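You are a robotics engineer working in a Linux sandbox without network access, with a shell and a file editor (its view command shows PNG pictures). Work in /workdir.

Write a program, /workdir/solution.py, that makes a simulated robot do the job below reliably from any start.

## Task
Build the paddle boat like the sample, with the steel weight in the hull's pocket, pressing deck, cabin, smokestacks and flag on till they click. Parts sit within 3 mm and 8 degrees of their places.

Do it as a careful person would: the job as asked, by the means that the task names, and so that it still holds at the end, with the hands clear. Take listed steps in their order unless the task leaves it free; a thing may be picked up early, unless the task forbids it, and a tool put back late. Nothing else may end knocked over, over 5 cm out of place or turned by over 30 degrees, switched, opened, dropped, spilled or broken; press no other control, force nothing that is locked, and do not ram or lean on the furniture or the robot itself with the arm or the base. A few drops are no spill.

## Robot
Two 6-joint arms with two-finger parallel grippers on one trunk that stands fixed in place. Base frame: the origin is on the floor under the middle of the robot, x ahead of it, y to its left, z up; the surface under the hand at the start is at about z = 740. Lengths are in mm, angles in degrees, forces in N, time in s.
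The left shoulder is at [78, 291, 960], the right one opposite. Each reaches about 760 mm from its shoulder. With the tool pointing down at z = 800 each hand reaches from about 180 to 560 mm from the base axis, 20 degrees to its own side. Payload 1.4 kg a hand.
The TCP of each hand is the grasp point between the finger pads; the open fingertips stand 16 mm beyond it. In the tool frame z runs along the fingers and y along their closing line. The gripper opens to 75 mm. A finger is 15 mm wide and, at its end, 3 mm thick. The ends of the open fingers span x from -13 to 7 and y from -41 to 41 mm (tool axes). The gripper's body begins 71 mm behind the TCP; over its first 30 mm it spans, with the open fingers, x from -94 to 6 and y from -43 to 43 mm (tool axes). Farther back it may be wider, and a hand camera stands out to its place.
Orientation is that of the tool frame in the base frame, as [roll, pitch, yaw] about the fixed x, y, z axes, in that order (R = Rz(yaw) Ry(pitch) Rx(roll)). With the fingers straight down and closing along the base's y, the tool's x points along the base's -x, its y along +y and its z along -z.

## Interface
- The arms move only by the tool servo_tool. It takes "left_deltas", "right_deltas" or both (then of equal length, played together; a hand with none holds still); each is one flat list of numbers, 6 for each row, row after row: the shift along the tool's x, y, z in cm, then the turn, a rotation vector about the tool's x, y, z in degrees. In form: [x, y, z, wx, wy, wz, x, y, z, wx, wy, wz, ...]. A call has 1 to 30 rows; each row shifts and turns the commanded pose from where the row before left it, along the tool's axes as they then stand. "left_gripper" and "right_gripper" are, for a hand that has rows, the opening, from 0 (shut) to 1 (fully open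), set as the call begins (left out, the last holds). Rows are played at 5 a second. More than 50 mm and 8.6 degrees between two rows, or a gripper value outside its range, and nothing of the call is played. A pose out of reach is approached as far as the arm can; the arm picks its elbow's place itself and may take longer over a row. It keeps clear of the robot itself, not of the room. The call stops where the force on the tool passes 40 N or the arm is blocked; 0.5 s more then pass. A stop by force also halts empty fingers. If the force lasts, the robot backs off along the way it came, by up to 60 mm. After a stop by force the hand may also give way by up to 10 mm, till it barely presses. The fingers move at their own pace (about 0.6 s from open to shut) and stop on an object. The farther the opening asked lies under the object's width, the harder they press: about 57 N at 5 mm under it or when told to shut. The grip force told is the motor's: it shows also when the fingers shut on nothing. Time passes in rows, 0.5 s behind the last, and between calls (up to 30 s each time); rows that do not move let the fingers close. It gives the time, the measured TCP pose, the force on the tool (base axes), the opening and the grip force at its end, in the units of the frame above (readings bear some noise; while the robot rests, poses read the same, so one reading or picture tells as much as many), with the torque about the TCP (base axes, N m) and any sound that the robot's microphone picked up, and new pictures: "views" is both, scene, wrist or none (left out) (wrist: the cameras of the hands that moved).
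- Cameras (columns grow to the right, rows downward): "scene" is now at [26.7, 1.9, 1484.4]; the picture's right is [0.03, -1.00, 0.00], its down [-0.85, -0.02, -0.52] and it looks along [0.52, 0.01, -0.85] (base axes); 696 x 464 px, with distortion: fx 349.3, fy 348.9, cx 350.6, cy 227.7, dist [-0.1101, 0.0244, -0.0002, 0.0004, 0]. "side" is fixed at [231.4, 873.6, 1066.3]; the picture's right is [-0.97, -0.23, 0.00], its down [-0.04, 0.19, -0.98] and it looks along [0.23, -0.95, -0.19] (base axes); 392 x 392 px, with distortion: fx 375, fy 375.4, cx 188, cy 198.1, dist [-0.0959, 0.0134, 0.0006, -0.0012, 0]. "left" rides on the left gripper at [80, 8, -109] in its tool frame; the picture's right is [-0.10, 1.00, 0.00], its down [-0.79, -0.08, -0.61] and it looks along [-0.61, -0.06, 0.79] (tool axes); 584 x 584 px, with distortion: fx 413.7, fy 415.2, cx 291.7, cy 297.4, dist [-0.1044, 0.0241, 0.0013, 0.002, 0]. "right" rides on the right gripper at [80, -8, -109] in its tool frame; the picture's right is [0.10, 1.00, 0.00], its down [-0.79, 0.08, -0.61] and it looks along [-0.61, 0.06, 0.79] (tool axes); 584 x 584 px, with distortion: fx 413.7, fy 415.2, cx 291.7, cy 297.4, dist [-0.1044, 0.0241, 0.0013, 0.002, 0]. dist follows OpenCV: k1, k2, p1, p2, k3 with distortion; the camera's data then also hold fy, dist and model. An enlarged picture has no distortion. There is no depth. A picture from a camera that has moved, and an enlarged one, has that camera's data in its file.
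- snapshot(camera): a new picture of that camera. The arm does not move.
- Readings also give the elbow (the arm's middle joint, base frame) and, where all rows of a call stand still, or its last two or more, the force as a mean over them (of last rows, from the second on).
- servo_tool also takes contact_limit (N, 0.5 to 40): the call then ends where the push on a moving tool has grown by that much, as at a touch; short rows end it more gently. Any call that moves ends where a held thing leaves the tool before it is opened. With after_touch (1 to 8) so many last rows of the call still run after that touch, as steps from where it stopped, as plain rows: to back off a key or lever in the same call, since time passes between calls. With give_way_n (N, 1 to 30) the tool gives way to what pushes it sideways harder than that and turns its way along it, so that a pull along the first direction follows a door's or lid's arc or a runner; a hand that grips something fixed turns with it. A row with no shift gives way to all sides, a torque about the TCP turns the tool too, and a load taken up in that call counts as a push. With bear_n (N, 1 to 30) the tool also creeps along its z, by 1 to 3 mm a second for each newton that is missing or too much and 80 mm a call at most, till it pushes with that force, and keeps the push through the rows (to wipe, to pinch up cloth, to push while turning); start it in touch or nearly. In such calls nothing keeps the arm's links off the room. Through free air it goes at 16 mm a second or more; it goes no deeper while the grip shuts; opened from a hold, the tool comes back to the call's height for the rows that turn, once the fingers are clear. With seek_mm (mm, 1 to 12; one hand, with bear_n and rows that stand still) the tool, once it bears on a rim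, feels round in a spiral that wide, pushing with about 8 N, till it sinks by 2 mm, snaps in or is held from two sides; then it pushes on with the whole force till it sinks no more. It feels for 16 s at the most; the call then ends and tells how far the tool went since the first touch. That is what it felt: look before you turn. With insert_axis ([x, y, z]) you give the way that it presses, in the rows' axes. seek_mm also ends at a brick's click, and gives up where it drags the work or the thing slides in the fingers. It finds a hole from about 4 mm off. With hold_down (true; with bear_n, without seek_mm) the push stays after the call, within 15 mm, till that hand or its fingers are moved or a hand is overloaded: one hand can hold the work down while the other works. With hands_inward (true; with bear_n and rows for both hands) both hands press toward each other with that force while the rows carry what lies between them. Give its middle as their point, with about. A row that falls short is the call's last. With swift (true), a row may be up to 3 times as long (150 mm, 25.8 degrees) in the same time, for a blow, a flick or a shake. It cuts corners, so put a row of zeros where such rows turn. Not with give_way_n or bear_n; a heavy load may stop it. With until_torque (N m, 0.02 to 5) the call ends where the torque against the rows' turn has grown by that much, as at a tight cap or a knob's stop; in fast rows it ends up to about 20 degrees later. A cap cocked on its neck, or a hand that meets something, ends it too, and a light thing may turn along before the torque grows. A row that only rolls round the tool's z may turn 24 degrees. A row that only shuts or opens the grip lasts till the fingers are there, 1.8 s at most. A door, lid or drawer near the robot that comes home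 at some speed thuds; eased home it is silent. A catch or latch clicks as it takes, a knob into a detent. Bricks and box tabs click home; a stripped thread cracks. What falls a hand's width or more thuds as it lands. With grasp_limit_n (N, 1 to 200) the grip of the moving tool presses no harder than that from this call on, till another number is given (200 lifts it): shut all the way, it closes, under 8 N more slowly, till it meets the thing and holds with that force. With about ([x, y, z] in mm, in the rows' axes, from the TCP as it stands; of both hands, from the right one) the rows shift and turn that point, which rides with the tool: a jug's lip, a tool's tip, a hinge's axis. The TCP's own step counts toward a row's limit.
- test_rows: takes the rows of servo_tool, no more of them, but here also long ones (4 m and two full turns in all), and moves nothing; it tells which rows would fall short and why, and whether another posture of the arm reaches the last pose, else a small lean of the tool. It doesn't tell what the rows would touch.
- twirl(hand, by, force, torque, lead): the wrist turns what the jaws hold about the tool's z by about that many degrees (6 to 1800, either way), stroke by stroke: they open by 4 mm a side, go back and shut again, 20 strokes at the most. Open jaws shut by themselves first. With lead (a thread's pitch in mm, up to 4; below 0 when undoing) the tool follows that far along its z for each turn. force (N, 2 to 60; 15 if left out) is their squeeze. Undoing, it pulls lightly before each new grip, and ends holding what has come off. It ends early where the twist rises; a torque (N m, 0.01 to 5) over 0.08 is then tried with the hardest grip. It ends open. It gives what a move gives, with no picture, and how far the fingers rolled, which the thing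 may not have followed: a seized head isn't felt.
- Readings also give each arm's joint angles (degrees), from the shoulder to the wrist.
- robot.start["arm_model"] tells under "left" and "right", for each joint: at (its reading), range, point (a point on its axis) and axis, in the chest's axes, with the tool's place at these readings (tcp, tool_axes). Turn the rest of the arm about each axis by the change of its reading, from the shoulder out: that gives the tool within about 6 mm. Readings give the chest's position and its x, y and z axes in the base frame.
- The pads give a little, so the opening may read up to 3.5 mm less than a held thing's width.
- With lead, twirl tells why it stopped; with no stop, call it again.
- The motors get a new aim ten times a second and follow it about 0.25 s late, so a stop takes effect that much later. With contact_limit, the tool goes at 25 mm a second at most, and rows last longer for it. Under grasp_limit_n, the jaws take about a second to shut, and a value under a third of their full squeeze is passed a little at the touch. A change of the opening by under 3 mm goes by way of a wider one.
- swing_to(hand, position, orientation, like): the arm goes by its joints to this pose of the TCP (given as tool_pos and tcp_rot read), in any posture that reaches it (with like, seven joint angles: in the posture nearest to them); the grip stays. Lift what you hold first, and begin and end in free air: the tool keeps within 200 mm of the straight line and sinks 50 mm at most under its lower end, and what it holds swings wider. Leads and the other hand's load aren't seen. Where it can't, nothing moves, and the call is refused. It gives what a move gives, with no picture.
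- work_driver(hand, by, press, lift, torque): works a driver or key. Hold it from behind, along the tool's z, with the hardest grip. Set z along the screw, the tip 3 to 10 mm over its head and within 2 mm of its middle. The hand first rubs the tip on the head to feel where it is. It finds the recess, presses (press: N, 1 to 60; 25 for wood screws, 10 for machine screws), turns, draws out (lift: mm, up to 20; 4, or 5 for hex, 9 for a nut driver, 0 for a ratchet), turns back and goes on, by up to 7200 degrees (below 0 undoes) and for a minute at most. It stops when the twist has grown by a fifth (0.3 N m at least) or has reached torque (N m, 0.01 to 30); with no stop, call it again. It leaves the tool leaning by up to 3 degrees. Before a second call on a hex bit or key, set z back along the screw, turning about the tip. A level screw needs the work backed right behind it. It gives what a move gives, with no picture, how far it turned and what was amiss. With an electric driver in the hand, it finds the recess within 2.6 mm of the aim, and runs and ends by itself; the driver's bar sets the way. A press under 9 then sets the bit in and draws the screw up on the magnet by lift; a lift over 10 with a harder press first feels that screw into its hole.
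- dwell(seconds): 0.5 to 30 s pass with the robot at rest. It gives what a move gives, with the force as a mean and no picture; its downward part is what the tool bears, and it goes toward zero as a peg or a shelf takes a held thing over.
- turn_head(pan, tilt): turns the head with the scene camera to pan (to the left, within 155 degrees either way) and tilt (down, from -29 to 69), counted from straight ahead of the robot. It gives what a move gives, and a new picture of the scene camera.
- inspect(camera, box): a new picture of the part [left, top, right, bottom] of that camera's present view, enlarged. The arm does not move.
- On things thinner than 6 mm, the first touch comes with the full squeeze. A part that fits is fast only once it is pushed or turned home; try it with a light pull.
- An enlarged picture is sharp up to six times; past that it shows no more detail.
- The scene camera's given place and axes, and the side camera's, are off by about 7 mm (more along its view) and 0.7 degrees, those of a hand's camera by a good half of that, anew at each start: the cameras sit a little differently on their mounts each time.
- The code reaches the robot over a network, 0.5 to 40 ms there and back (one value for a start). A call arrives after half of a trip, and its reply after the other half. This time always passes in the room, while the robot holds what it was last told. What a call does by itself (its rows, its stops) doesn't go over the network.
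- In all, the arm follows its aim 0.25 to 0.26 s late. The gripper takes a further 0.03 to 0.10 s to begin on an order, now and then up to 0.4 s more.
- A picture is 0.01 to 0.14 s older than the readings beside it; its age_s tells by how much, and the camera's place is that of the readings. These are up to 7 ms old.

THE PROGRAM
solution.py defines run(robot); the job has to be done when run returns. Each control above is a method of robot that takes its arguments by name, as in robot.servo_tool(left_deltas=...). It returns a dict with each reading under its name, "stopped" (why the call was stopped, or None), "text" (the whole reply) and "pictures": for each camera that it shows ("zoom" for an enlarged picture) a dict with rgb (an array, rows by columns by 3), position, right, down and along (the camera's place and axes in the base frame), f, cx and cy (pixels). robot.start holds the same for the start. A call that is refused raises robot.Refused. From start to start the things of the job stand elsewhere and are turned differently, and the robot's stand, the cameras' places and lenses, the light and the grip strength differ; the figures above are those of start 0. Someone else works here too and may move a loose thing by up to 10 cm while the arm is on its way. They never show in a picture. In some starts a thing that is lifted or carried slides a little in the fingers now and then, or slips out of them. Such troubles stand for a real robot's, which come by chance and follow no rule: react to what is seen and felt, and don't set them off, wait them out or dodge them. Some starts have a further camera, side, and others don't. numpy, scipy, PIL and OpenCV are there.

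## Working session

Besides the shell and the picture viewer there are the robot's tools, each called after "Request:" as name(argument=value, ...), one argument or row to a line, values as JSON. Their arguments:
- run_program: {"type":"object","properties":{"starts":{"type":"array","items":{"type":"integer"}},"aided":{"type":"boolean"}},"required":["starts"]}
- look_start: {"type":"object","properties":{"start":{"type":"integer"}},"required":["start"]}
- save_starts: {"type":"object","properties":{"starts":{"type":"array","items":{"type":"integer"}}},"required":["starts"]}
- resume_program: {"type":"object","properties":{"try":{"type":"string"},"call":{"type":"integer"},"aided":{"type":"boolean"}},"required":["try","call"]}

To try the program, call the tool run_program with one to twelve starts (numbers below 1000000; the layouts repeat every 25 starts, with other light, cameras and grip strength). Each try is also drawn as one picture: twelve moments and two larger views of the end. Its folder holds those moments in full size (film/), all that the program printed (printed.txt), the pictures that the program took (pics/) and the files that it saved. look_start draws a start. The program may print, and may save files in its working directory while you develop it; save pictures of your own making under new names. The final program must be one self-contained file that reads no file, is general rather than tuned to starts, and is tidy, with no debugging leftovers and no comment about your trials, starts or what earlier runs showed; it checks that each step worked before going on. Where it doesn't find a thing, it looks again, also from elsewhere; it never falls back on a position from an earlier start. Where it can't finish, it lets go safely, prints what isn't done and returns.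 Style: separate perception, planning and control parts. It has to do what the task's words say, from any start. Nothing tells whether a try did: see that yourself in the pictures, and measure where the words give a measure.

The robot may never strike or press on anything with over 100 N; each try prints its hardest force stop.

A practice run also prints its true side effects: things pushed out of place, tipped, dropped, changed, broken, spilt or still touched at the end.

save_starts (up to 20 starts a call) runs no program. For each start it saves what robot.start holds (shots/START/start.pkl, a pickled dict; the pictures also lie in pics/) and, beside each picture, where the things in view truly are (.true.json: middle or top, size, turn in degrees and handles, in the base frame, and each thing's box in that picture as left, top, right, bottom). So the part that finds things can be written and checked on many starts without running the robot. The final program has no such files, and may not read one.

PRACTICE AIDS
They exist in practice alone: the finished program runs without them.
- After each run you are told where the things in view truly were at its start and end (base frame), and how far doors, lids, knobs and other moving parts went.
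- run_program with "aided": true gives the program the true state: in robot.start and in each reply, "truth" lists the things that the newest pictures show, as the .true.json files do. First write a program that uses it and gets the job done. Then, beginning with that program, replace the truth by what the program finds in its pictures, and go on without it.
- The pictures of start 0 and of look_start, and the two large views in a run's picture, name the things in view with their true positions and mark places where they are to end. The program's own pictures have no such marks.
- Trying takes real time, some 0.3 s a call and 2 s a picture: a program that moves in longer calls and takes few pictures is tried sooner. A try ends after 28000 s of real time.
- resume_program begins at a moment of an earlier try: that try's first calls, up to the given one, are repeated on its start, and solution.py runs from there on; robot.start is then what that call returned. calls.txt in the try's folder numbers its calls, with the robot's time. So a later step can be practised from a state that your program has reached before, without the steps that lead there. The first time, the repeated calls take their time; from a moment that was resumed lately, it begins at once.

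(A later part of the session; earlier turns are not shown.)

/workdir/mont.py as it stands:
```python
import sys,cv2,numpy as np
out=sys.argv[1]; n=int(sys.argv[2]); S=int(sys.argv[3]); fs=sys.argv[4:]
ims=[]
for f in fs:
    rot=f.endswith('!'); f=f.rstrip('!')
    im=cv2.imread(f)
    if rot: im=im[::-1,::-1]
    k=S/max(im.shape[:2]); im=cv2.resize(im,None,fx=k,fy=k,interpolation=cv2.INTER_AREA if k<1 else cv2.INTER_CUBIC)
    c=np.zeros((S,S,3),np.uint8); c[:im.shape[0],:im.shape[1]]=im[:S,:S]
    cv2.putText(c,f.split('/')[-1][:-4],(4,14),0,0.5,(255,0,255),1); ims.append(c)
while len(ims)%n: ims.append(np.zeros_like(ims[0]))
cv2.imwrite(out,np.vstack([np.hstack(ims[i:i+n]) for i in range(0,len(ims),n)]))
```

View /workdir/v/a.png

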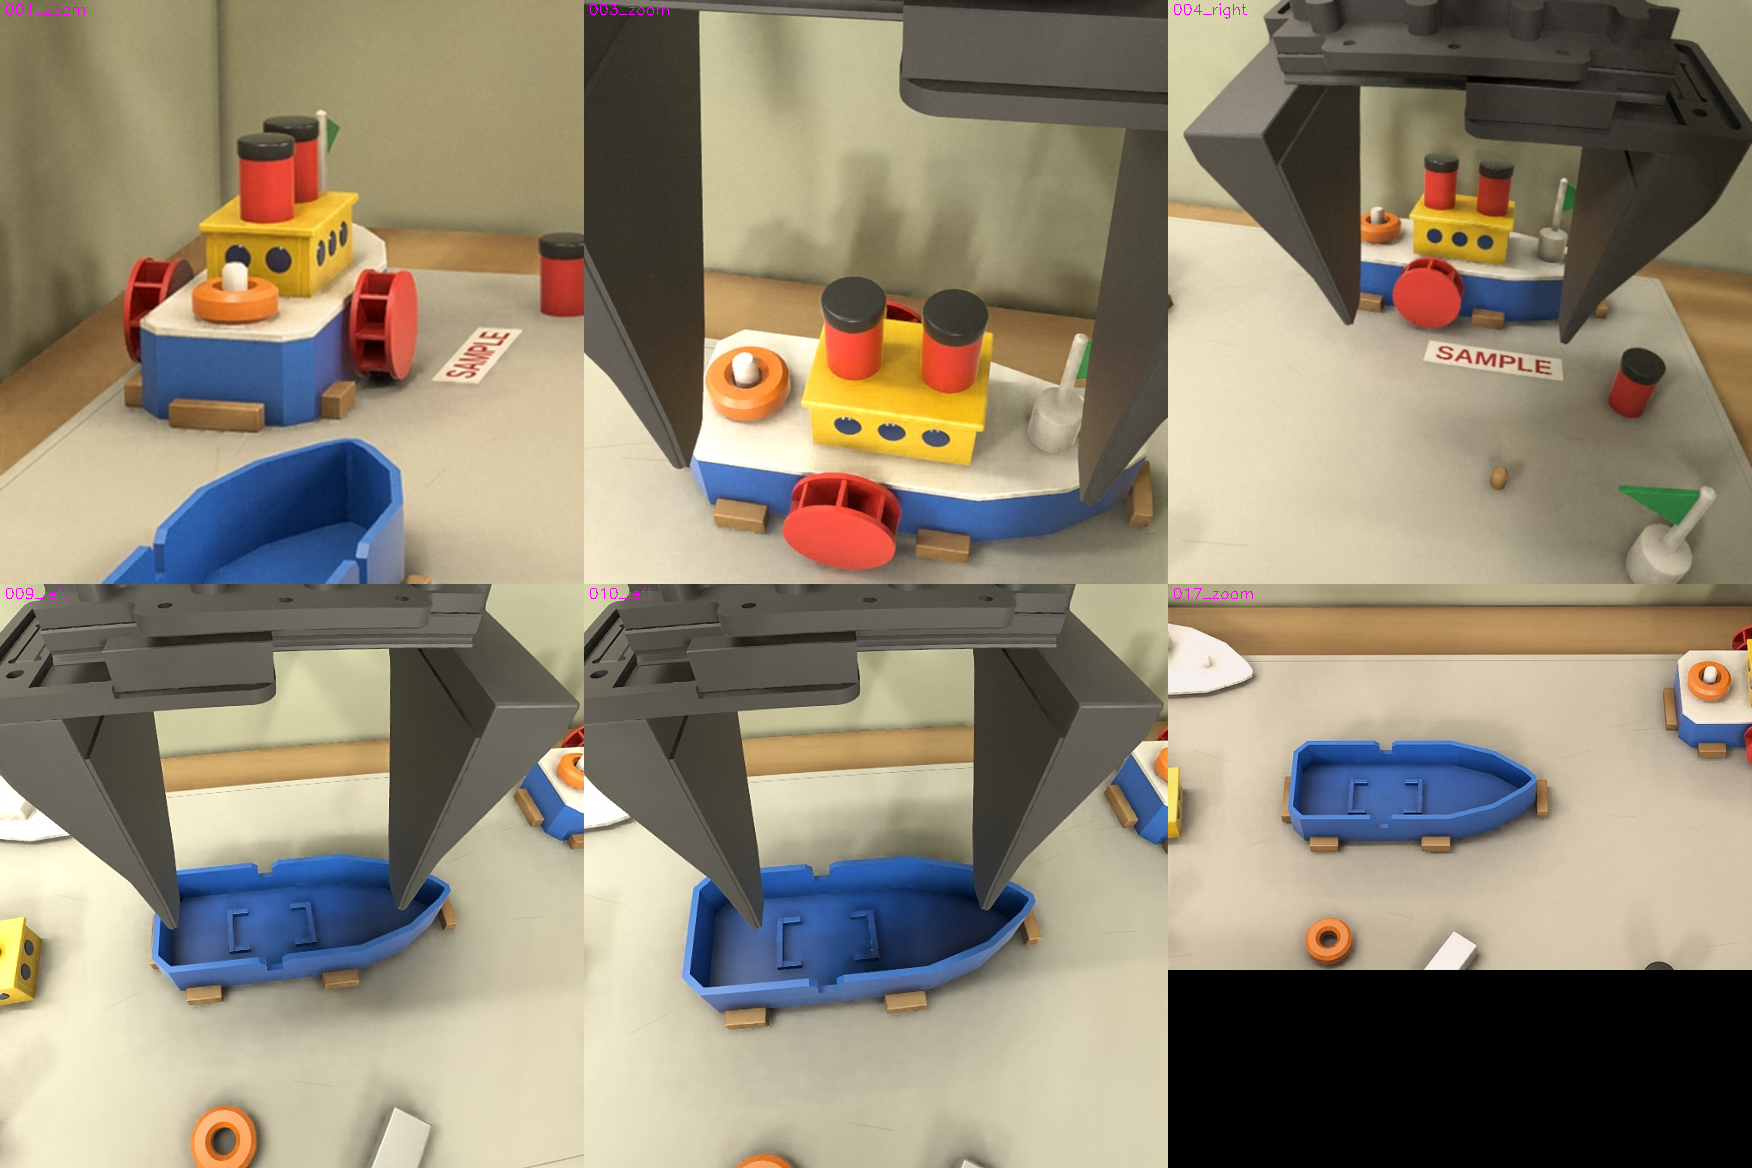

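```bash
mkdir -p /workdir/dev; cd /workdir; cat > dev/kin0.py <<'EOF'
import numpy as np
from scipy.spatial.transform import Rotation as Rot
def rotv(v): return Rot.from_rotvec(v).as_matrix()
def Rx(a): return rotv([np.radians(a),0,0])
def Ry(a): return rotv([0,np.radians(a),0])
def Rz(a): return rotv([0,0,np.radians(a)])
def T(R=np.eye(3),p=(0,0,0)):
    M=np.eye(4);M[:3,:3]=R;M[:3,3]=p;return M
def inv(M): return T(M[:3,:3].T,-M[:3,:3].T@M[:3,3])
def pose(r,h): return T(Rot.from_euler('xyz',r[h+'_tcp_rot'],degrees=True).as_matrix(),r[h+'_tool_pos'])
def zero_model(m):
    "axes and points with all readings at a reference posture"
    idx=[0,1,3,4,5,6]
    at=np.array(m['at'])[idx];P=np.array(m['point'])[idx];A=np.array(m['axis'])[idx];A/=np.linalg.norm(A,axis=1)[:,None]
    tool=T(np.array(m['tool_axes']).T,m['tcp'])
    ref=np.array([0,0,90,90,90,0.])
    M=np.eye(4);Ps=[];As=[]
    for i in range(6):
        Ps.append(M[:3,:3]@P[i]+M[:3,3]);As.append(M[:3,:3]@A[i])
        R=rotv(A[i]*np.radians(ref[i]-at[i]));M=M@T(R,P[i]-R@P[i])
    return np.array(Ps),np.array(As),M@tool
EOF
python3 - <<'EOF'
import sys;sys.path.insert(0,'/workdir/dev')
from kin0 import *
import pickle
np.set_printoptions(precision=3,suppress=True)
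for s in (0,13):
  d=pickle.load(open(f'/workdir/shots/{s}/start.pkl','rb'))
  for h in('left','right'):
    P,A,M=zero_model(d['arm_model'][h]);print(h);print(np.hstack([P,A]));print(M)
    c=d['pictures'][h]; C=T(np.array([c['right'],c['down'],c['along']]).T,c['position']); print(inv(pose(d,h))@C, c['f'],c['fy'],c['cx'],c['cy'],c['dist'])
for s in range(25):
  d=pickle.load(open(f'/workdir/shots/{s}/start.pkl','rb'))
  print(s,[ (k,p['rgb'].shape[:2],p['f'],p['cx'],p['cy'],p['dist'][:2]) for k,p in d['pictures'].items() if k in('scene','left')])
EOF
python3 mont.py v/a.png 3 584 runs/003_start0/pics/01{1,3,4,5}_left.png! runs/003_start0/pics/006_right.png! runs/003_start0/pics/016_scene.png
```

```text
left
[[ 60.    300.    -40.9     0.      0.     -1.   ]
 [ 80.    299.927  -0.      0.      1.      0.   ]
 [ 80.053 299.968 263.965   0.      1.      0.   ]
 [324.959 299.962 324.009   0.      1.      0.   ]
 [364.539 300.005 249.99    1.      0.     -0.   ]
 [324.985 299.952 214.701   0.      0.      1.   ]]
[[ -1.     -0.     -0.    281.056]
 [ -0.      1.     -0.    299.928]
 [  0.     -0.     -1.     83.637]
 [  0.      0.      0.      1.   ]]
[[  -0.098   -0.787   -0.609   80.481]
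 [   0.995   -0.078   -0.06     8.242]
 [  -0.001   -0.612    0.791 -109.232]
 [   0.       0.       0.       1.   ]] 413.7 415.2 291.7 297.4 [-0.104  0.024  0.001  0.002  0.   ]
right
[[  60.    -300.     -40.9      0.       0.       1.   ]
 [  80.002 -300.018    0.       0.       1.       0.   ]
 [  80.022 -299.979  264.061    0.       1.       0.   ]
 [ 325.023 -299.996  324.024    0.       1.       0.   ]
 [ 364.466 -299.978  250.068   -1.       0.      -0.   ]
 [ 325.015 -300.03   214.721    0.       0.      -1.   ]]
[[  -1.       0.       0.     280.96 ]
 [   0.       1.       0.    -299.992]
 [  -0.       0.      -1.      83.671]
 [   0.       0.       0.       1.   ]]
[[   0.097   -0.788   -0.608   80.479]
 [   0.995    0.077    0.059   -8.016]
 [   0.      -0.611    0.791 -109.206]
 [   0.       0.       0.       1.   ]] 413.7 415.2 291.7 297.4 [-0.104  0.024  0.001  0.002  0.   ]
left
[[ 60.    300.    -40.9     0.      0.     -1.   ]
 [ 79.983 300.003   0.      0.      1.      0.   ]
 [ 80.039 299.963 264.021   0.      1.      0.   ]
 [324.981 299.928 324.093   0.      1.     -0.   ]
 [364.544 299.979 250.024   1.     -0.      0.   ]
 [325.006 299.94  214.788  -0.      0.      1.   ]]
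[[ -1.      0.      0.    281.013]
 [ -0.      1.     -0.    299.978]
 [ -0.     -0.     -1.     83.747]
 [  0.      0.      0.      1.   ]]
[[  -0.097   -0.787   -0.61    79.587]
 [   0.995   -0.077   -0.059    8.235]
 [  -0.001   -0.613    0.79  -109.669]
 [   0.       0.       0.       1.   ]] 413.7 415.2 291.7 297.4 [-0.104  0.024  0.001  0.002  0.   ]
right
[[  60.    -300.     -40.9      0.       0.       1.   ]
 [  80.002 -299.944   -0.      -0.       1.       0.   ]
 [  80.046 -299.996  264.009   -0.       1.       0.   ]
 [ 324.962 -299.96   323.985   -0.       1.       0.   ]
 [ 364.531 -299.956  250.002   -1.      -0.       0.   ]
 [ 325.013 -300.032  214.684   -0.       0.      -1.   ]]
[[  -1.       0.      -0.     281.014]
 [   0.       1.       0.    -300.011]
 [   0.       0.      -1.      83.65 ]
 [   0.       0.       0.       1.   ]]
[[   0.098   -0.786   -0.61    80.648]
 [   0.995    0.076    0.061   -7.437]
 [  -0.002   -0.613    0.79  -108.909]
 [   0.       0.       0.       1.   ]] 413.7 415.2 291.7 297.4 [-0.104  0.024  0.001  0.002  0.   ]
0 [('scene', (464, 696), 349.3, 350.6, 227.7, array([-0.11 ,  0.024])), ('left', (584, 584), 413.7, 291.7, 297.4, array([-0.104,  0.024]))]
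1 [('scene', (464, 696), 326.0, 350.6, 227.7, array([-0.11 ,  0.024])), ('left', (584, 584), 413.7, 291.7, 297.4, array([-0.104,  0.024]))]
2 [('scene', (464, 696), 370.3, 350.6, 227.7, array([-0.11 ,  0.024])), ('left', (584, 584), 413.7, 291.7, 297.4, array([-0.104,  0.024]))]
3 [('scene', (464, 696), 353.5, 350.6, 227.7, array([-0.11 ,  0.024])), ('left', (584, 584), 413.7, 291.7, 297.4, array([-0.104,  0.024]))]
4 [('scene', (464, 696), 311.5, 350.6, 227.7, array([-0.11 ,  0.024])), ('left', (584, 584), 413.7, 291.7, 297.4, array([-0.104,  0.024]))]
5 [('scene', (464, 696), 404.6, 350.6, 227.7, array([-0.11 ,  0.024])), ('left', (584, 584), 413.7, 291.7, 297.4, array([-0.104,  0.024]))]
6 [('scene', (464, 696), 329.6, 350.6, 227.7, array([-0.11 ,  0.024])), ('left', (584, 584), 413.7, 291.7, 297.4, array([-0.104,  0.024]))]
7 [('scene', (464, 696), 336.0, 350.6, 227.7, array([-0.11 ,  0.024])), ('left', (584, 584), 413.7, 291.7, 297.4, array([-0.104,  0.024]))]
8 [('scene', (464, 696), 336.1, 350.6, 227.7, array([-0.11 ,  0.024])), ('left', (584, 584), 413.7, 291.7, 297.4, array([-0.104,  0.024]))]
9 [('scene', (464, 696), 386.2, 350.6, 227.7, array([-0.11 ,  0.024])), ('left', (584, 584), 413.7, 291.7, 297.4, array([-0.104,  0.024]))]
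10 [('scene', (464, 696), 385.9, 350.6, 227.7, array([-0.11 ,  0.024])), ('left', (584, 584), 413.7, 291.7, 297.4, array([-0.104,  0.024]))]
11 [('scene', (464, 696), 411.2, 350.6, 227.7, array([-0.11 ,  0.024])), ('left', (584, 584), 413.7, 291.7, 297.4, array([-0.104,  0.024]))]
12 [('scene', (464, 696), 387.4, 350.6, 227.7, array([-0.11 ,  0.024])), ('left', (584, 584), 413.7, 291.7, 297.4, array([-0.104,  0.024]))]
13 [('scene', (464, 696), 356.1, 350.6, 227.7, array([-0.11 ,  0.024])), ('left', (584, 584), 413.7, 291.7, 297.4, array([-0.104,  0.024]))]
14 [('scene', (464, 696), 366.3, 350.6, 227.7, array([-0.11 ,  0.024])), ('left', (584, 584), 413.7, 291.7, 297.4, array([-0.104,  0.024]))]
15 [('scene', (464, 696), 377.0, 350.6, 227.7, array([-0.11 ,  0.024])), ('left', (584, 584), 413.7, 291.7, 297.4, array([-0.104,  0.024]))]
16 [('scene', (464, 696), 315.5, 350.6, 227.7, array([-0.11 ,  0.024])), ('left', (584, 584), 413.7, 291.7, 297.4, array([-0.104,  0.024]))]
17 [('scene', (464, 696), 394.4, 350.6, 227.7, array([-0.11 ,  0.024])), ('left', (584, 584), 413.7, 291.7, 297.4, array([-0.104,  0.024]))]
18 [('scene', (464, 696), 409.8, 350.6, 227.7, array([-0.11 ,  0.024])), ('left', (584, 584), 413.7, 291.7, 297.4, array([-0.104,  0.024]))]
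19 [('scene', (464, 696), 312.0, 350.6, 227.7, array([-0.11 ,  0.024])), ('left', (584, 584), 413.7, 291.7, 297.4, array([-0.104,  0.024]))]
20 [('scene', (464, 696), 351.7, 350.6, 227.7, array([-0.11 ,  0.024])), ('left', (584, 584), 413.7, 291.7, 297.4, array([-0.104,  0.024]))]
21 [('scene', (464, 696), 398.9, 350.6, 227.7, array([-0.11 ,  0.024])), ('left', (584, 584), 413.7, 291.7, 297.4, array([-0.104,  0.024]))]
22 [('scene', (464, 696), 351.4, 350.6, 227.7, array([-0.11 ,  0.024])), ('left', (584, 584), 413.7, 291.7, 297.4, array([-0.104,  0.024]))]
23 [('scene', (464, 696), 404.3, 350.6, 227.7, array([-0.11 ,  0.024])), ('left', (584, 584), 413.7, 291.7, 297.4, array([-0.104,  0.024]))]
24 [('scene', (464, 696), 315.0, 350.6, 227.7, array([-0.11 ,  0.024])), ('left', (584, 584), 413.7, 291.7, 297.4, array([-0.104,  0.024]))]
```

View /workdir/v/a.png

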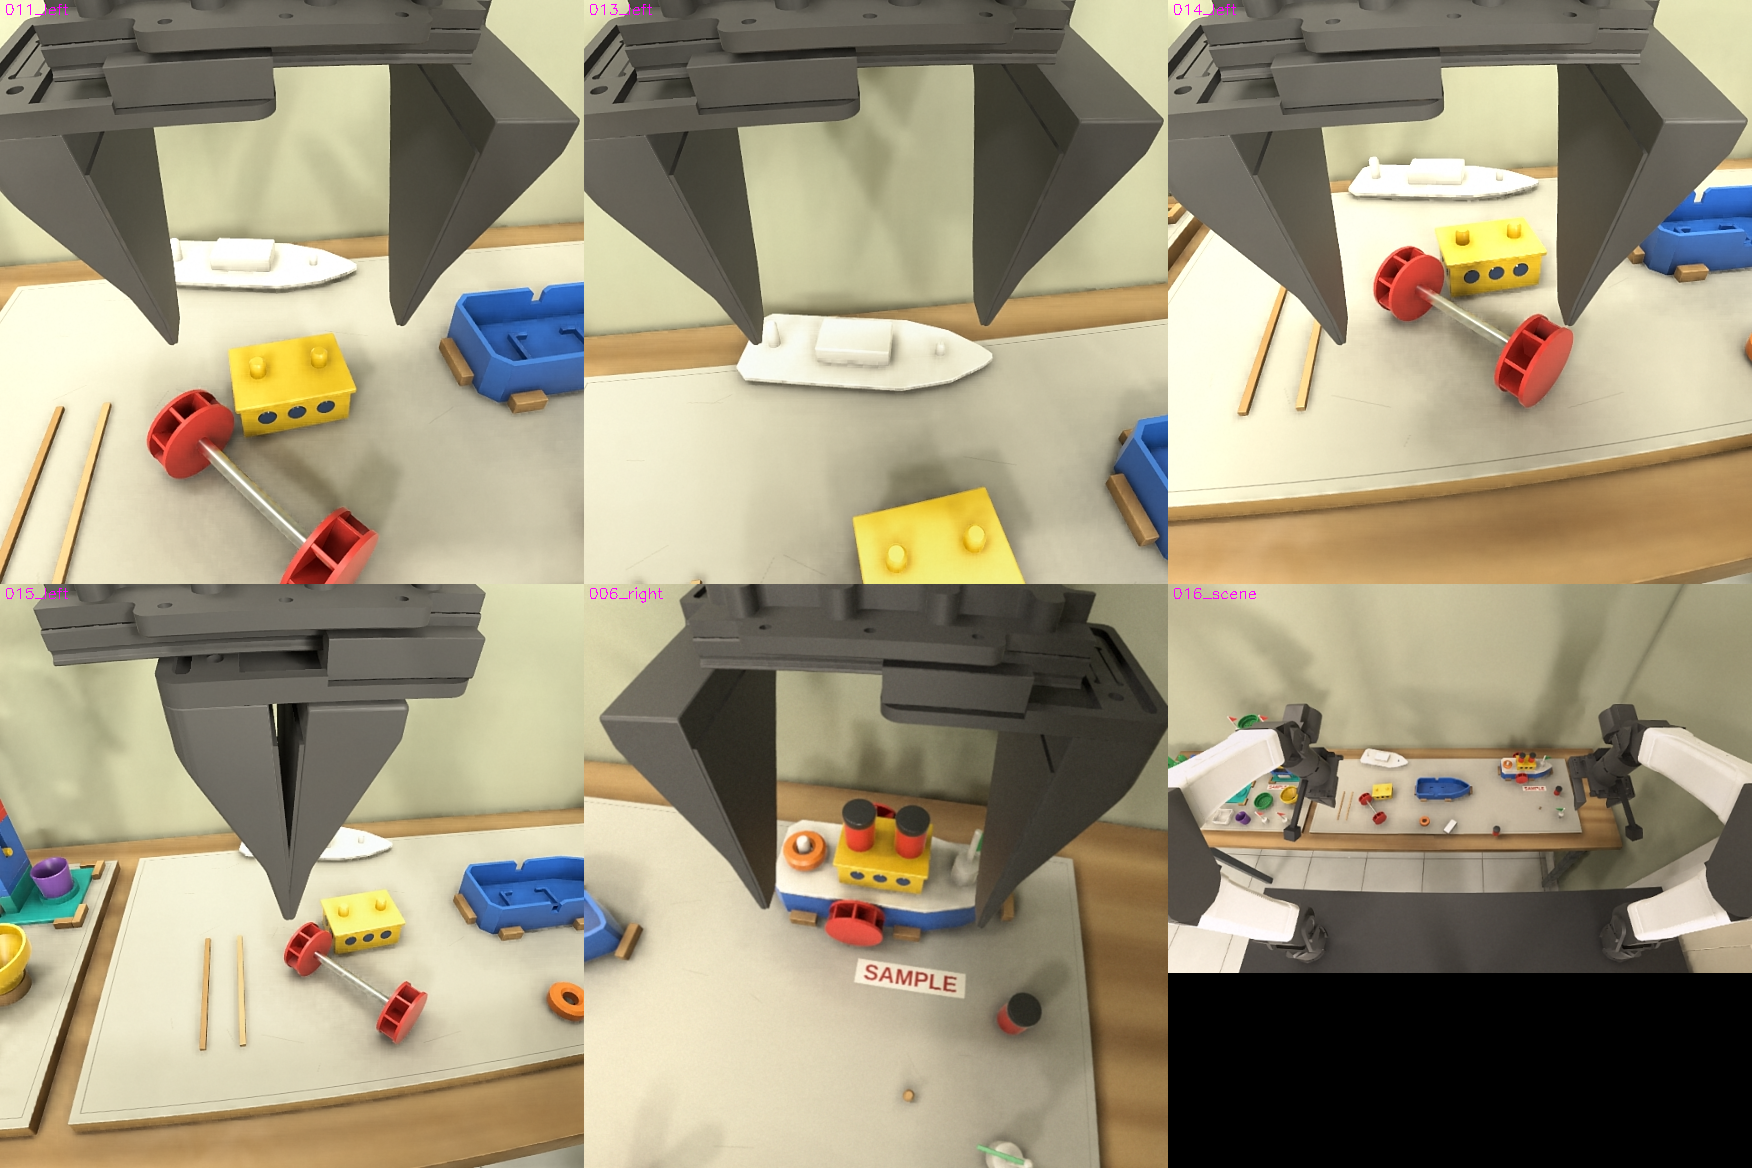

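```bash
cd /workdir; cat > dev/geom.py <<'EOF'
import numpy as np
import cv2


def rotvec(v):
    """Rotation matrix of a rotation vector in radians."""
    return cv2.Rodrigues(np.asarray(v, float))[0]


def logrot(R):
    """Rotation vector (radians) of a rotation matrix."""
    w = np.array([R[2, 1] - R[1, 2], R[0, 2] - R[2, 0], R[1, 0] - R[0, 1]]) / 2
    s, c = np.linalg.norm(w), (np.trace(R) - 1) / 2
    if s > 1e-6:
        return w * np.arctan2(s, c) / s
    return w if c > 0 else cv2.Rodrigues(np.ascontiguousarray(R))[0].ravel()


def frame(R=None, p=(0, 0, 0)):
    M = np.eye(4)
    if R is not None:
        M[:3, :3] = R
    M[:3, 3] = p
    return M


def shift(x=0.0, y=0.0, z=0.0):
    return frame(None, (x, y, z))


def turn(axis, degrees):
    """Frame turned about its x (0), y (1) or z (2) axis."""
    c, s = np.cos(np.radians(degrees)), np.sin(np.radians(degrees))
    i, j = (axis + 1) % 3, (axis + 2) % 3
    M = np.eye(4)
    M[i, i], M[i, j], M[j, i], M[j, j] = c, -s, s, c
    return M


def inverse(M):
    return frame(M[:3, :3].T, -M[:3, :3].T @ M[:3, 3])


def apply(M, points):
    return np.asarray(points, float) @ M[:3, :3].T + M[:3, 3]


def unit(v):
    v = np.asarray(v, float)
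    return v / np.maximum(np.linalg.norm(v, axis=-1, keepdims=True), 1e-12)


def twist(v):
    """Frame of a step (x, y, z in mm, then a rotation vector in degrees)."""
    return frame(rotvec(np.radians(v[3:])), v[:3])


def untwist(M):
    return np.r_[M[:3, 3], np.degrees(logrot(M[:3, :3]))]


def gap(A, B):
    """Distance (mm) and angle (degrees) between two frames."""
    v = untwist(inverse(A) @ B)
    return np.linalg.norm(v[:3]), np.linalg.norm(v[3:])


def blend(A, B, t):
    """Frame on the straight way from A to B."""
    return frame(A[:3, :3] @ rotvec(t * logrot(A[:3, :3].T @ B[:3, :3])), A[:3, 3] + t * (B[:3, 3] - A[:3, 3]))


def heading(M):
    return np.degrees(np.arctan2(M[1, 0], M[0, 0]))


def wrap(a, period=360.0):
    return (a + period / 2) % period - period / 2
EOF
cat > dev/kin.py <<'EOF'
import numpy as np
from geom import *

HANDS = ("left", "right")
SIDE = {"left": -1.0, "right": 1.0}
JOINT_LOW = np.array([-148.0, -88.0, 24.0, -88.0, 2.0, -118.0])
JOINT_HIGH = np.array([173.0, 118.0, 175.0, 88.0, 178.0, 118.0])
UPPER_ARM, FOREARM, FOREARM_BEND = 264.0, np.hypot(245.0, 60.0), np.degrees(np.arctan2(60.0, 245.0))
WRIST_LINK, TOOL_LENGTH, TOOL_CRANK = 74.0, 166.3, 44.0
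TOOL_DOWN = np.diag([-1.0, 1.0, -1.0, 1.0])


def arm_root(hand):
    return np.array([60.0, -300.0 * SIDE[hand], 960.0])


def arm_links(hand, q):
    """Frames behind each of the six joints, then the tool's frame."""
    s = SIDE[hand]
    steps = (frame(None, arm_root(hand)) @ turn(2, s * q[0]),
             shift(20.0) @ turn(1, q[1]),
             shift(z=UPPER_ARM) @ turn(1, q[2] - 90),
             shift(245.0, 0, 60.0) @ turn(1, q[3] - 90),
             shift(z=-WRIST_LINK) @ turn(0, -s * (q[4] - 90)),
             turn(2, -s * q[5]),
             shift(-TOOL_CRANK, 0, -TOOL_LENGTH) @ TOOL_DOWN)
    links, M = [], np.eye(4)
    for step in steps:
        M = M @ step
        links.append(M)
    return links


def forward(hand, q):
    return arm_links(hand, q)[-1]


def solve_arm(hand, tools):
    """Joint angles for one tool frame or a stack of them; NaN where the arm is too short."""
    tools = np.asarray(tools)
    s = SIDE[hand]
    x, z, p = tools[..., :3, 0], tools[..., :3, 2], tools[..., :3, 3]
    w = p - TOOL_CRANK * x - TOOL_LENGTH * z - arm_root(hand)
    azimuth = np.arctan2(w[..., 1], w[..., 0])
    out = np.stack([np.cos(azimuth), np.sin(azimuth), 0 * azimuth], -1)
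    across = np.stack([-np.sin(azimuth), np.cos(azimuth), 0 * azimuth], -1)
    lean = np.arctan2((z * out).sum(-1), -z[..., 2])
    swing = np.arcsin(np.clip((z * across).sum(-1), -1, 1))
    ahead = out * np.cos(lean)[..., None] + np.sin(lean)[..., None] * np.array([0, 0, 1.0])
    roll = np.arctan2((x * np.cross(z, ahead)).sum(-1), -(x * ahead).sum(-1))
    r = np.hypot(w[..., 0], w[..., 1]) - 20.0 - WRIST_LINK * np.sin(lean)
    h = w[..., 2] + WRIST_LINK * np.cos(lean)
    with np.errstate(invalid="ignore"):
        bend = np.arccos((r * r + h * h - UPPER_ARM ** 2 - FOREARM ** 2) / (2 * UPPER_ARM * FOREARM))
    shoulder = np.degrees(np.arctan2(r, h) - np.arctan2(FOREARM * np.sin(bend), UPPER_ARM + FOREARM * np.cos(bend)))
    elbow = np.degrees(bend) + FOREARM_BEND
    return np.stack([s * np.degrees(azimuth), shoulder, elbow, 180 - np.degrees(lean) - shoulder - elbow,
                     90 - s * np.degrees(swing), -s * np.degrees(roll)], -1)


def joint_margin(q):
    """Degrees left to the nearest joint limit; very negative out of reach."""
    return np.nan_to_num(np.minimum(q - JOINT_LOW, JOINT_HIGH - q), nan=-999.0).min(-1)
EOF
cat > dev/explore.py <<'EOF'
import pickle
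from kin import *
def read_pose(r,h):
    a=r[h+'_tcp_rot']; return frame(None,r[h+'_tool_pos'])@turn(2,a[2])@turn(1,a[1])@turn(0,a[0])
def read_q(r,h): return np.array(r[h+'_joint angles'])[[0,1,3,4,5,6]]
class X:
    def __init__(s,robot):
        s.robot=robot; s.r=robot.start; s.cmd={h:read_pose(s.r,h) for h in HANDS}; s.log=[('start',{},robot.start)]
    def call(s,name,**k):
        r=getattr(s.robot,name)(**k); s.log.append((name,k,r))
        if 'left_tool_pos' in r: s.r=r
        extra=[l for l in r['text'].split('\n') if not any(l.startswith(p) for p in('left_','right_','time_s','chest','head pan','left joints','right joints'))]
        if extra and name!='inspect': print('   >>',r.get('stopped'),extra)
        return r
    def path(s,h,poses,grip=None,still=1,**k):
        while poses:
            part,poses=poses[:28],poses[28:]
            rows=[];c=s.cmd[h]
            for P in part:
                v=untwist(inverse(c)@P); rows+=list(v[:3]/10)+list(v[3:]); c=P
            if not poses: rows+=[0]*6*still
            a={h+'_deltas':[float(x) for x in rows]}
            if grip is not None:a[h+'_gripper']=grip/75
            r=s.call('servo_tool',**a,**k); s.cmd[h]=c
            if r['stopped'] or 'out of reach' in r['text']: s.cmd[h]=read_pose(r,h); break
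        return r
    def line(s,h,P,step=40,**k):
        d,a=gap(s.cmd[h],P);n=int(max(1,np.ceil(d/step),np.ceil(a/8)))
        return s.path(h,[blend(s.cmd[h],P,(i+1)/n) for i in range(n)],**k)
    def joint(s,h,P,**k):
        q0=solve_arm(h,s.cmd[h]);q1=solve_arm(h,P)
        assert joint_margin(q1)>0,q1
        n=1
        while True:
            ps=[s.cmd[h]]+[forward(h,q0+(q1-q0)*(i+1)/n) for i in range(n)]
            g=np.array([gap(a,b) for a,b in zip(ps,ps[1:])]).max(0)
            if g[0]<45 and g[1]<8.2:break
            n+=1
        return s.path(h,ps[1:],**k)
    def err(s,h): return (read_pose(s.r,h)[:3,3]-s.cmd[h][:3,3]).round(1),np.degrees(logrot(read_pose(s.r,h)[:3,:3]@s.cmd[h][:3,:3].T)).round(1)
    def zoom(s,cam,p,rad):
        if cam in HANDS:
            c=s.robot.start['pictures'][cam]; C=read_pose(s.r,cam)@inverse(read_pose(s.robot.start,cam))@camframe(c) if 0 else read_pose(s.r,cam)@s.mount(cam)
        else: c=s.scene if cam=='scene' else s.robot.start['pictures'][cam]; C=camframe(c)
        v=apply(inverse(C),p);n=v[:2]/v[2];r2=n@n;n=n*(1+c['dist'][0]*r2+c['dist'][1]*r2*r2)
        u=n*c['f']+[c['cx'],c['cy']];H,W=c['rgb'].shape[:2];R=max(rad*c['f']/v[2],W/12)
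        R=min(R,W/2);Ry=R*H/W;u=np.clip(u,[R,Ry],[W-R,H-Ry])
        return s.call('inspect',camera=cam,box=[int(u[0]-R),int(u[1]-Ry),int(u[0]+R),int(u[1]+Ry)])
    def mount(s,h): return inverse(read_pose(s.log[0][2],h))@camframe(s.log[0][2]['pictures'][h])
    def save(s): pickle.dump(s.log,open('log.pkl','wb'))
def camframe(c): return frame(np.array([c['right'],c['down'],c['along']]).T,c['position'])
def tool(p,yaw=0,tilt=0,side=0): return frame(None,p)@turn(2,yaw)@turn(1,-tilt)@turn(0,side)@TOOL_DOWN
EOF
python3 - <<'EOF'
import sys;sys.path.insert(0,'/workdir/dev')
from explore import *
np.set_printoptions(precision=2,suppress=True)
for s in (0,13,5):
  d=pickle.load(open(f'/workdir/shots/{s}/start.pkl','rb'))
  for h in HANDS:
    print(untwist(inverse(forward(h,read_q(d,h)))@read_pose(d,h)), solve_arm(h,read_pose(d,h))-read_q(d,h))
q=np.array([20,30,80,40,60,-70.])
for h in HANDS: print(solve_arm(h,forward(h,q)))
EOF
cat > solution.py <<'EOF'
import sys;sys.path.insert(0,'/workdir/dev')
from explore import *
np.set_printoptions(precision=2,suppress=True,linewidth=200)
def run(robot):
    x=X(robot); x.scene=robot.start['pictures']['scene']
    h='left'
    P=tool([470,100,830],0,15); x.joint(h,P); print('go',x.err(h))
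    x.call('dwell',seconds=1); print('dwell',x.err(h))
    for ax in range(3):
        for sg in (1,)*6+(-1,)*10:
            P=frame(None,np.eye(3)[ax]*sg)@P; x.line(h,P,still=0); print(ax,sg,read_pose(x.r,h)[:3,3],*x.err(h),x.r[h+'_contact_force'])
    def views(h,target,rad,specs):
        for yaw,tilt,back,up in specs:
            P=frame(None,target)@turn(2,yaw)@shift(-back,0,up)@turn(1,-tilt)@TOOL_DOWN
            if joint_margin(solve_arm(h,P))<2: print('skip',h,target,yaw,tilt,solve_arm(h,P));continue
            x.joint(h,P); print(h,target,*x.err(h),read_q(x.r,h)); x.zoom(h,target,rad)
    S=[(0,0,-10,110),(0,20,40,90),(60,0,0,110),(100,10,20,100),(-60,10,10,110),(-100,10,20,100),(0,35,70,70)]
    views('left',[475,56,766],95,S)
    S2=[(0,0,-20,85),(0,30,50,70),(70,10,20,85),(-70,10,20,85)]
    views('left',[465,232,768],45,S2)
    views('left',[408,253,770],60,S2[:3])
    views('left',[591,246,764],90,[(0,15,20,80),(0,35,70,70),(50,20,30,80),(-50,20,30,80)])
    views('left',[375,105,757],35,S2[:2])
    views('left',[358,34,757],35,S2[:2])
    x.joint('left',tool([330,330,980]))
    views('right',[342,-89,765],35,S2[:2])
    views('right',[392,-266,775],40,S2[:3])
    views('right',[545,-193,790],95,[(0,15,30,90),(0,40,80,60),(60,25,50,90),(-60,25,50,90)])
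    views('right',[475,56,766],95,[(0,20,40,100),(60,20,30,100),(-30,20,30,100)])
    x.joint('right',tool([330,-330,980]))
    for p,rad in (([475,56,766],90),([591,246,764],90),([545,-193,790],90),([440,240,770],90)): x.zoom('scene',p,rad)
    x.save()
EOF
```

```text
[-0.25 -0.45 -0.43  0.11 -0.04  0.  ] [ 0.01  0.01 -0.11  0.01 -0.08  0.01]
[ 0.09  0.07  0.25 -0.04 -0.   -0.  ] [ 0.   -0.03  0.1  -0.09 -0.03  0.  ]
[ 0.17  0.26  0.24 -0.05  0.08  0.  ] [-0.01  0.    0.06  0.02 -0.03 -0.02]
[-0.01 -0.36  0.2   0.04  0.   -0.  ] [-0.04  0.01  0.04 -0.06  0.04 -0.04]
[-0.14  0.18 -0.   -0.02 -0.   -0.1 ] [-0.02  0.04 -0.05 -0.01  0.02  0.08]
[-0.02 -0.16 -0.24  0.08  0.06  0.  ] [-0.    0.08 -0.13  0.14  0.05 -0.  ]
[ 20.  30.  80.  40.  60. -70.]
[ 20.  30.  80.  40.  60. -70.]
```

Request:
run_program(
  starts=[0],
  aided=true,
)

```text
start 0: the program ran to its end; ended at 112 s after 118 calls; force stops 0; side effects: none; picture: runs/004_start0/film.png
truly, at the start (base frame, mm): steel weight middle [358.0, 34.0, 757.0], turned -34.0 degrees; paddle wheel axle middle [408.0, 253.0, 770.0], turned 130.0 degrees; orange life ring middle [375.0, 105.0, 757.0], turned -118.0 degrees; white deck middle [591.0, 246.0, 764.0], turned -102.0 degrees; yellow cabin middle [465.0, 232.0, 768.0], turned -85.0 degrees; red smokestack middle [342.0, -89.0, 765.0], turned 144.0 degrees; red smokestack middle [466.0, -278.0, 765.0], turned -60.0 degrees; green flag middle [392.0, -266.0, 775.0], turned 78.0 degrees; blue hull middle [475.0, 56.0, 766.0], turned -90.0 degrees; boat work board middle [468.0, 50.0, 750.0], turned -90.0 degrees; sample boat middle [545.0, -193.0, 793.0], turned -90.0 degrees; red pennant middle [370.0, 495.0, 782.0], turned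 -90.0 degrees; yellow hopper middle [440.0, 498.0, 773.0], turned -90.0 degrees
truly, at the end (base frame, mm): steel weight middle [358.0, 34.0, 757.0], turned -34.0 degrees; paddle wheel axle middle [408.0, 253.0, 770.0], turned 130.0 degrees; orange life ring middle [375.0, 105.0, 757.0], turned -118.0 degrees; white deck middle [591.0, 246.0, 764.0], turned -102.0 degrees; yellow cabin middle [465.0, 232.0, 768.0], turned -85.0 degrees; red smokestack middle [342.0, -89.0, 765.0], turned 144.0 degrees; red smokestack middle [466.0, -278.0, 765.0], turned -60.0 degrees; green flag middle [392.0, -266.0, 775.0], turned 78.0 degrees; red pennant middle [370.0, 495.0, 782.0], turned -90.0 degrees; yellow hopper middle [440.0, 498.0, 773.0], turned -90.0 degrees; red pennant middle [370.0, 558.0, 782.0], turned -90.0 degrees; sample boat middle [545.0, -193.0, 793.0], turned -90.0 degrees; sample mill middle [543.0, 539.0, 878.0], turned -90.0 degrees; green sieve middle [432.0, 593.0, 760.0], turned -90.0 degrees; purple pail middle [372.0, 632.0, 766.0], turned -90.0 degrees; blue hull middle [475.0, 56.0, 766.0], turned -90.0 degrees
[36.5 44.3 74.4 59.7 90.8 36.2]
   >> None ['left hand out of reach, approached as far as the arm can: row 2 (row 2: the arm would meet the other arm; short by 13.0 mm and 6.0 degrees)', 'hardest press of base, trunk or arm so far: 37 N', 'stops so far: 1']
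left [358, 34, 757] [0. 0. 0.] [0. 0. 0.] [41.1 38.2 87.8 47.8 97.3 40. ]
   >> None ['hardest press of base, trunk or arm so far: 37 N', 'stops so far: 1']
   >> None ['hardest press of base, trunk or arm so far: 37 N', 'stops so far: 1']
right [342, -89, 765] [0.  2.9 6.3] [ 0.3 -1.   0. ] [31.8 33.2 89.8 56.  90.3 31.8]
   >> None ['hardest press of base, trunk or arm so far: 37 N', 'stops so far: 1']
right [342, -89, 765] [ 0.4  0.3 -0.8] [-0.3  0.8 -0. ] [ 48.1   8.  132.5  19.2 111.4  44.2]
   >> None ['hardest press of base, trunk or arm so far: 37 N', 'stops so far: 1']
right [392, -266, 775] [-0.5  0.   0.2] [-0.4 -0.4 -0.1] [ 5.1 31.5 91.8 56.3 90.5  5.2]
   >> None ['hardest press of base, trunk or arm so far: 37 N', 'stops so far: 1']
right [392, -266, 775] [2.7 0.3 0.2] [0.2 0.7 0.4] [  7.8  -3.7 143.2  11.4  93.5   6.6]
   >> None ['hardest press of base, trunk or arm so far: 37 N', 'stops so far: 1']
right [392, -266, 775] [-1.3  0.2  1.5] [-0.4 -0.5 -0.1] [  5.2  16.3 112.5  46.4  81.4 -64.3]
   >> None ['hardest press of base, trunk or arm so far: 37 N', 'stops so far: 1']
right [545, -193, 790] [-1.2 -1.3  3.4] [ 0.6 -0.4  0.2] [13.  41.3 69.7 53.9 92.8 12.5]
   >> None ['hardest press of base, trunk or arm so far: 37 N', 'stops so far: 1']
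right [545, -193, 790] [ 0.6 -1.5 -3.4] [-0.1  0.7  0.1] [ 17.5  18.  122.1   1.9 101.   13.6]
   >> None ['hardest press of base, trunk or arm so far: 37 N', 'stops so far: 1']
right [545, -193, 790] [-1.2  1.4  2.5] [-0.4 -0.4 -0.4] [  5.2  36.5  78.5  49.6  70.4 -51.8]
   >> None ['hardest press of base, trunk or arm so far: 37 N', 'stops so far: 1']
right [545, -193, 790] [-0.8 -1.6  3.2] [ 0.6 -0.2  0.2] [ 21.3  48.7  56.9  70.  114.2  80.2]
   >> None ['hardest press of base, trunk or arm so far: 37 N', 'stops so far: 1']
right [475, 56, 766] [ 1.4 -2.7  5.1] [-0.1 -0.2 -0.6] [ 44.5  54.2  49.6  61.6 104.2  43.3]
   >> None ['hardest press of base, trunk or arm so far: 37 N', 'stops so far: 1']
right [475, 56, 766] [-2.7 -0.  -5.5] [-0.6  0.7 -0.4] [ 39.1  52.9  54.7  54.6  83.2 -19.3]
skip right [475, 56, 766] -30 20 [ 45.24    nan    nan    nan 109.31  74.34]
   >> None ['hardest press of base, trunk or arm so far: 37 N', 'stops so far: 1']
```

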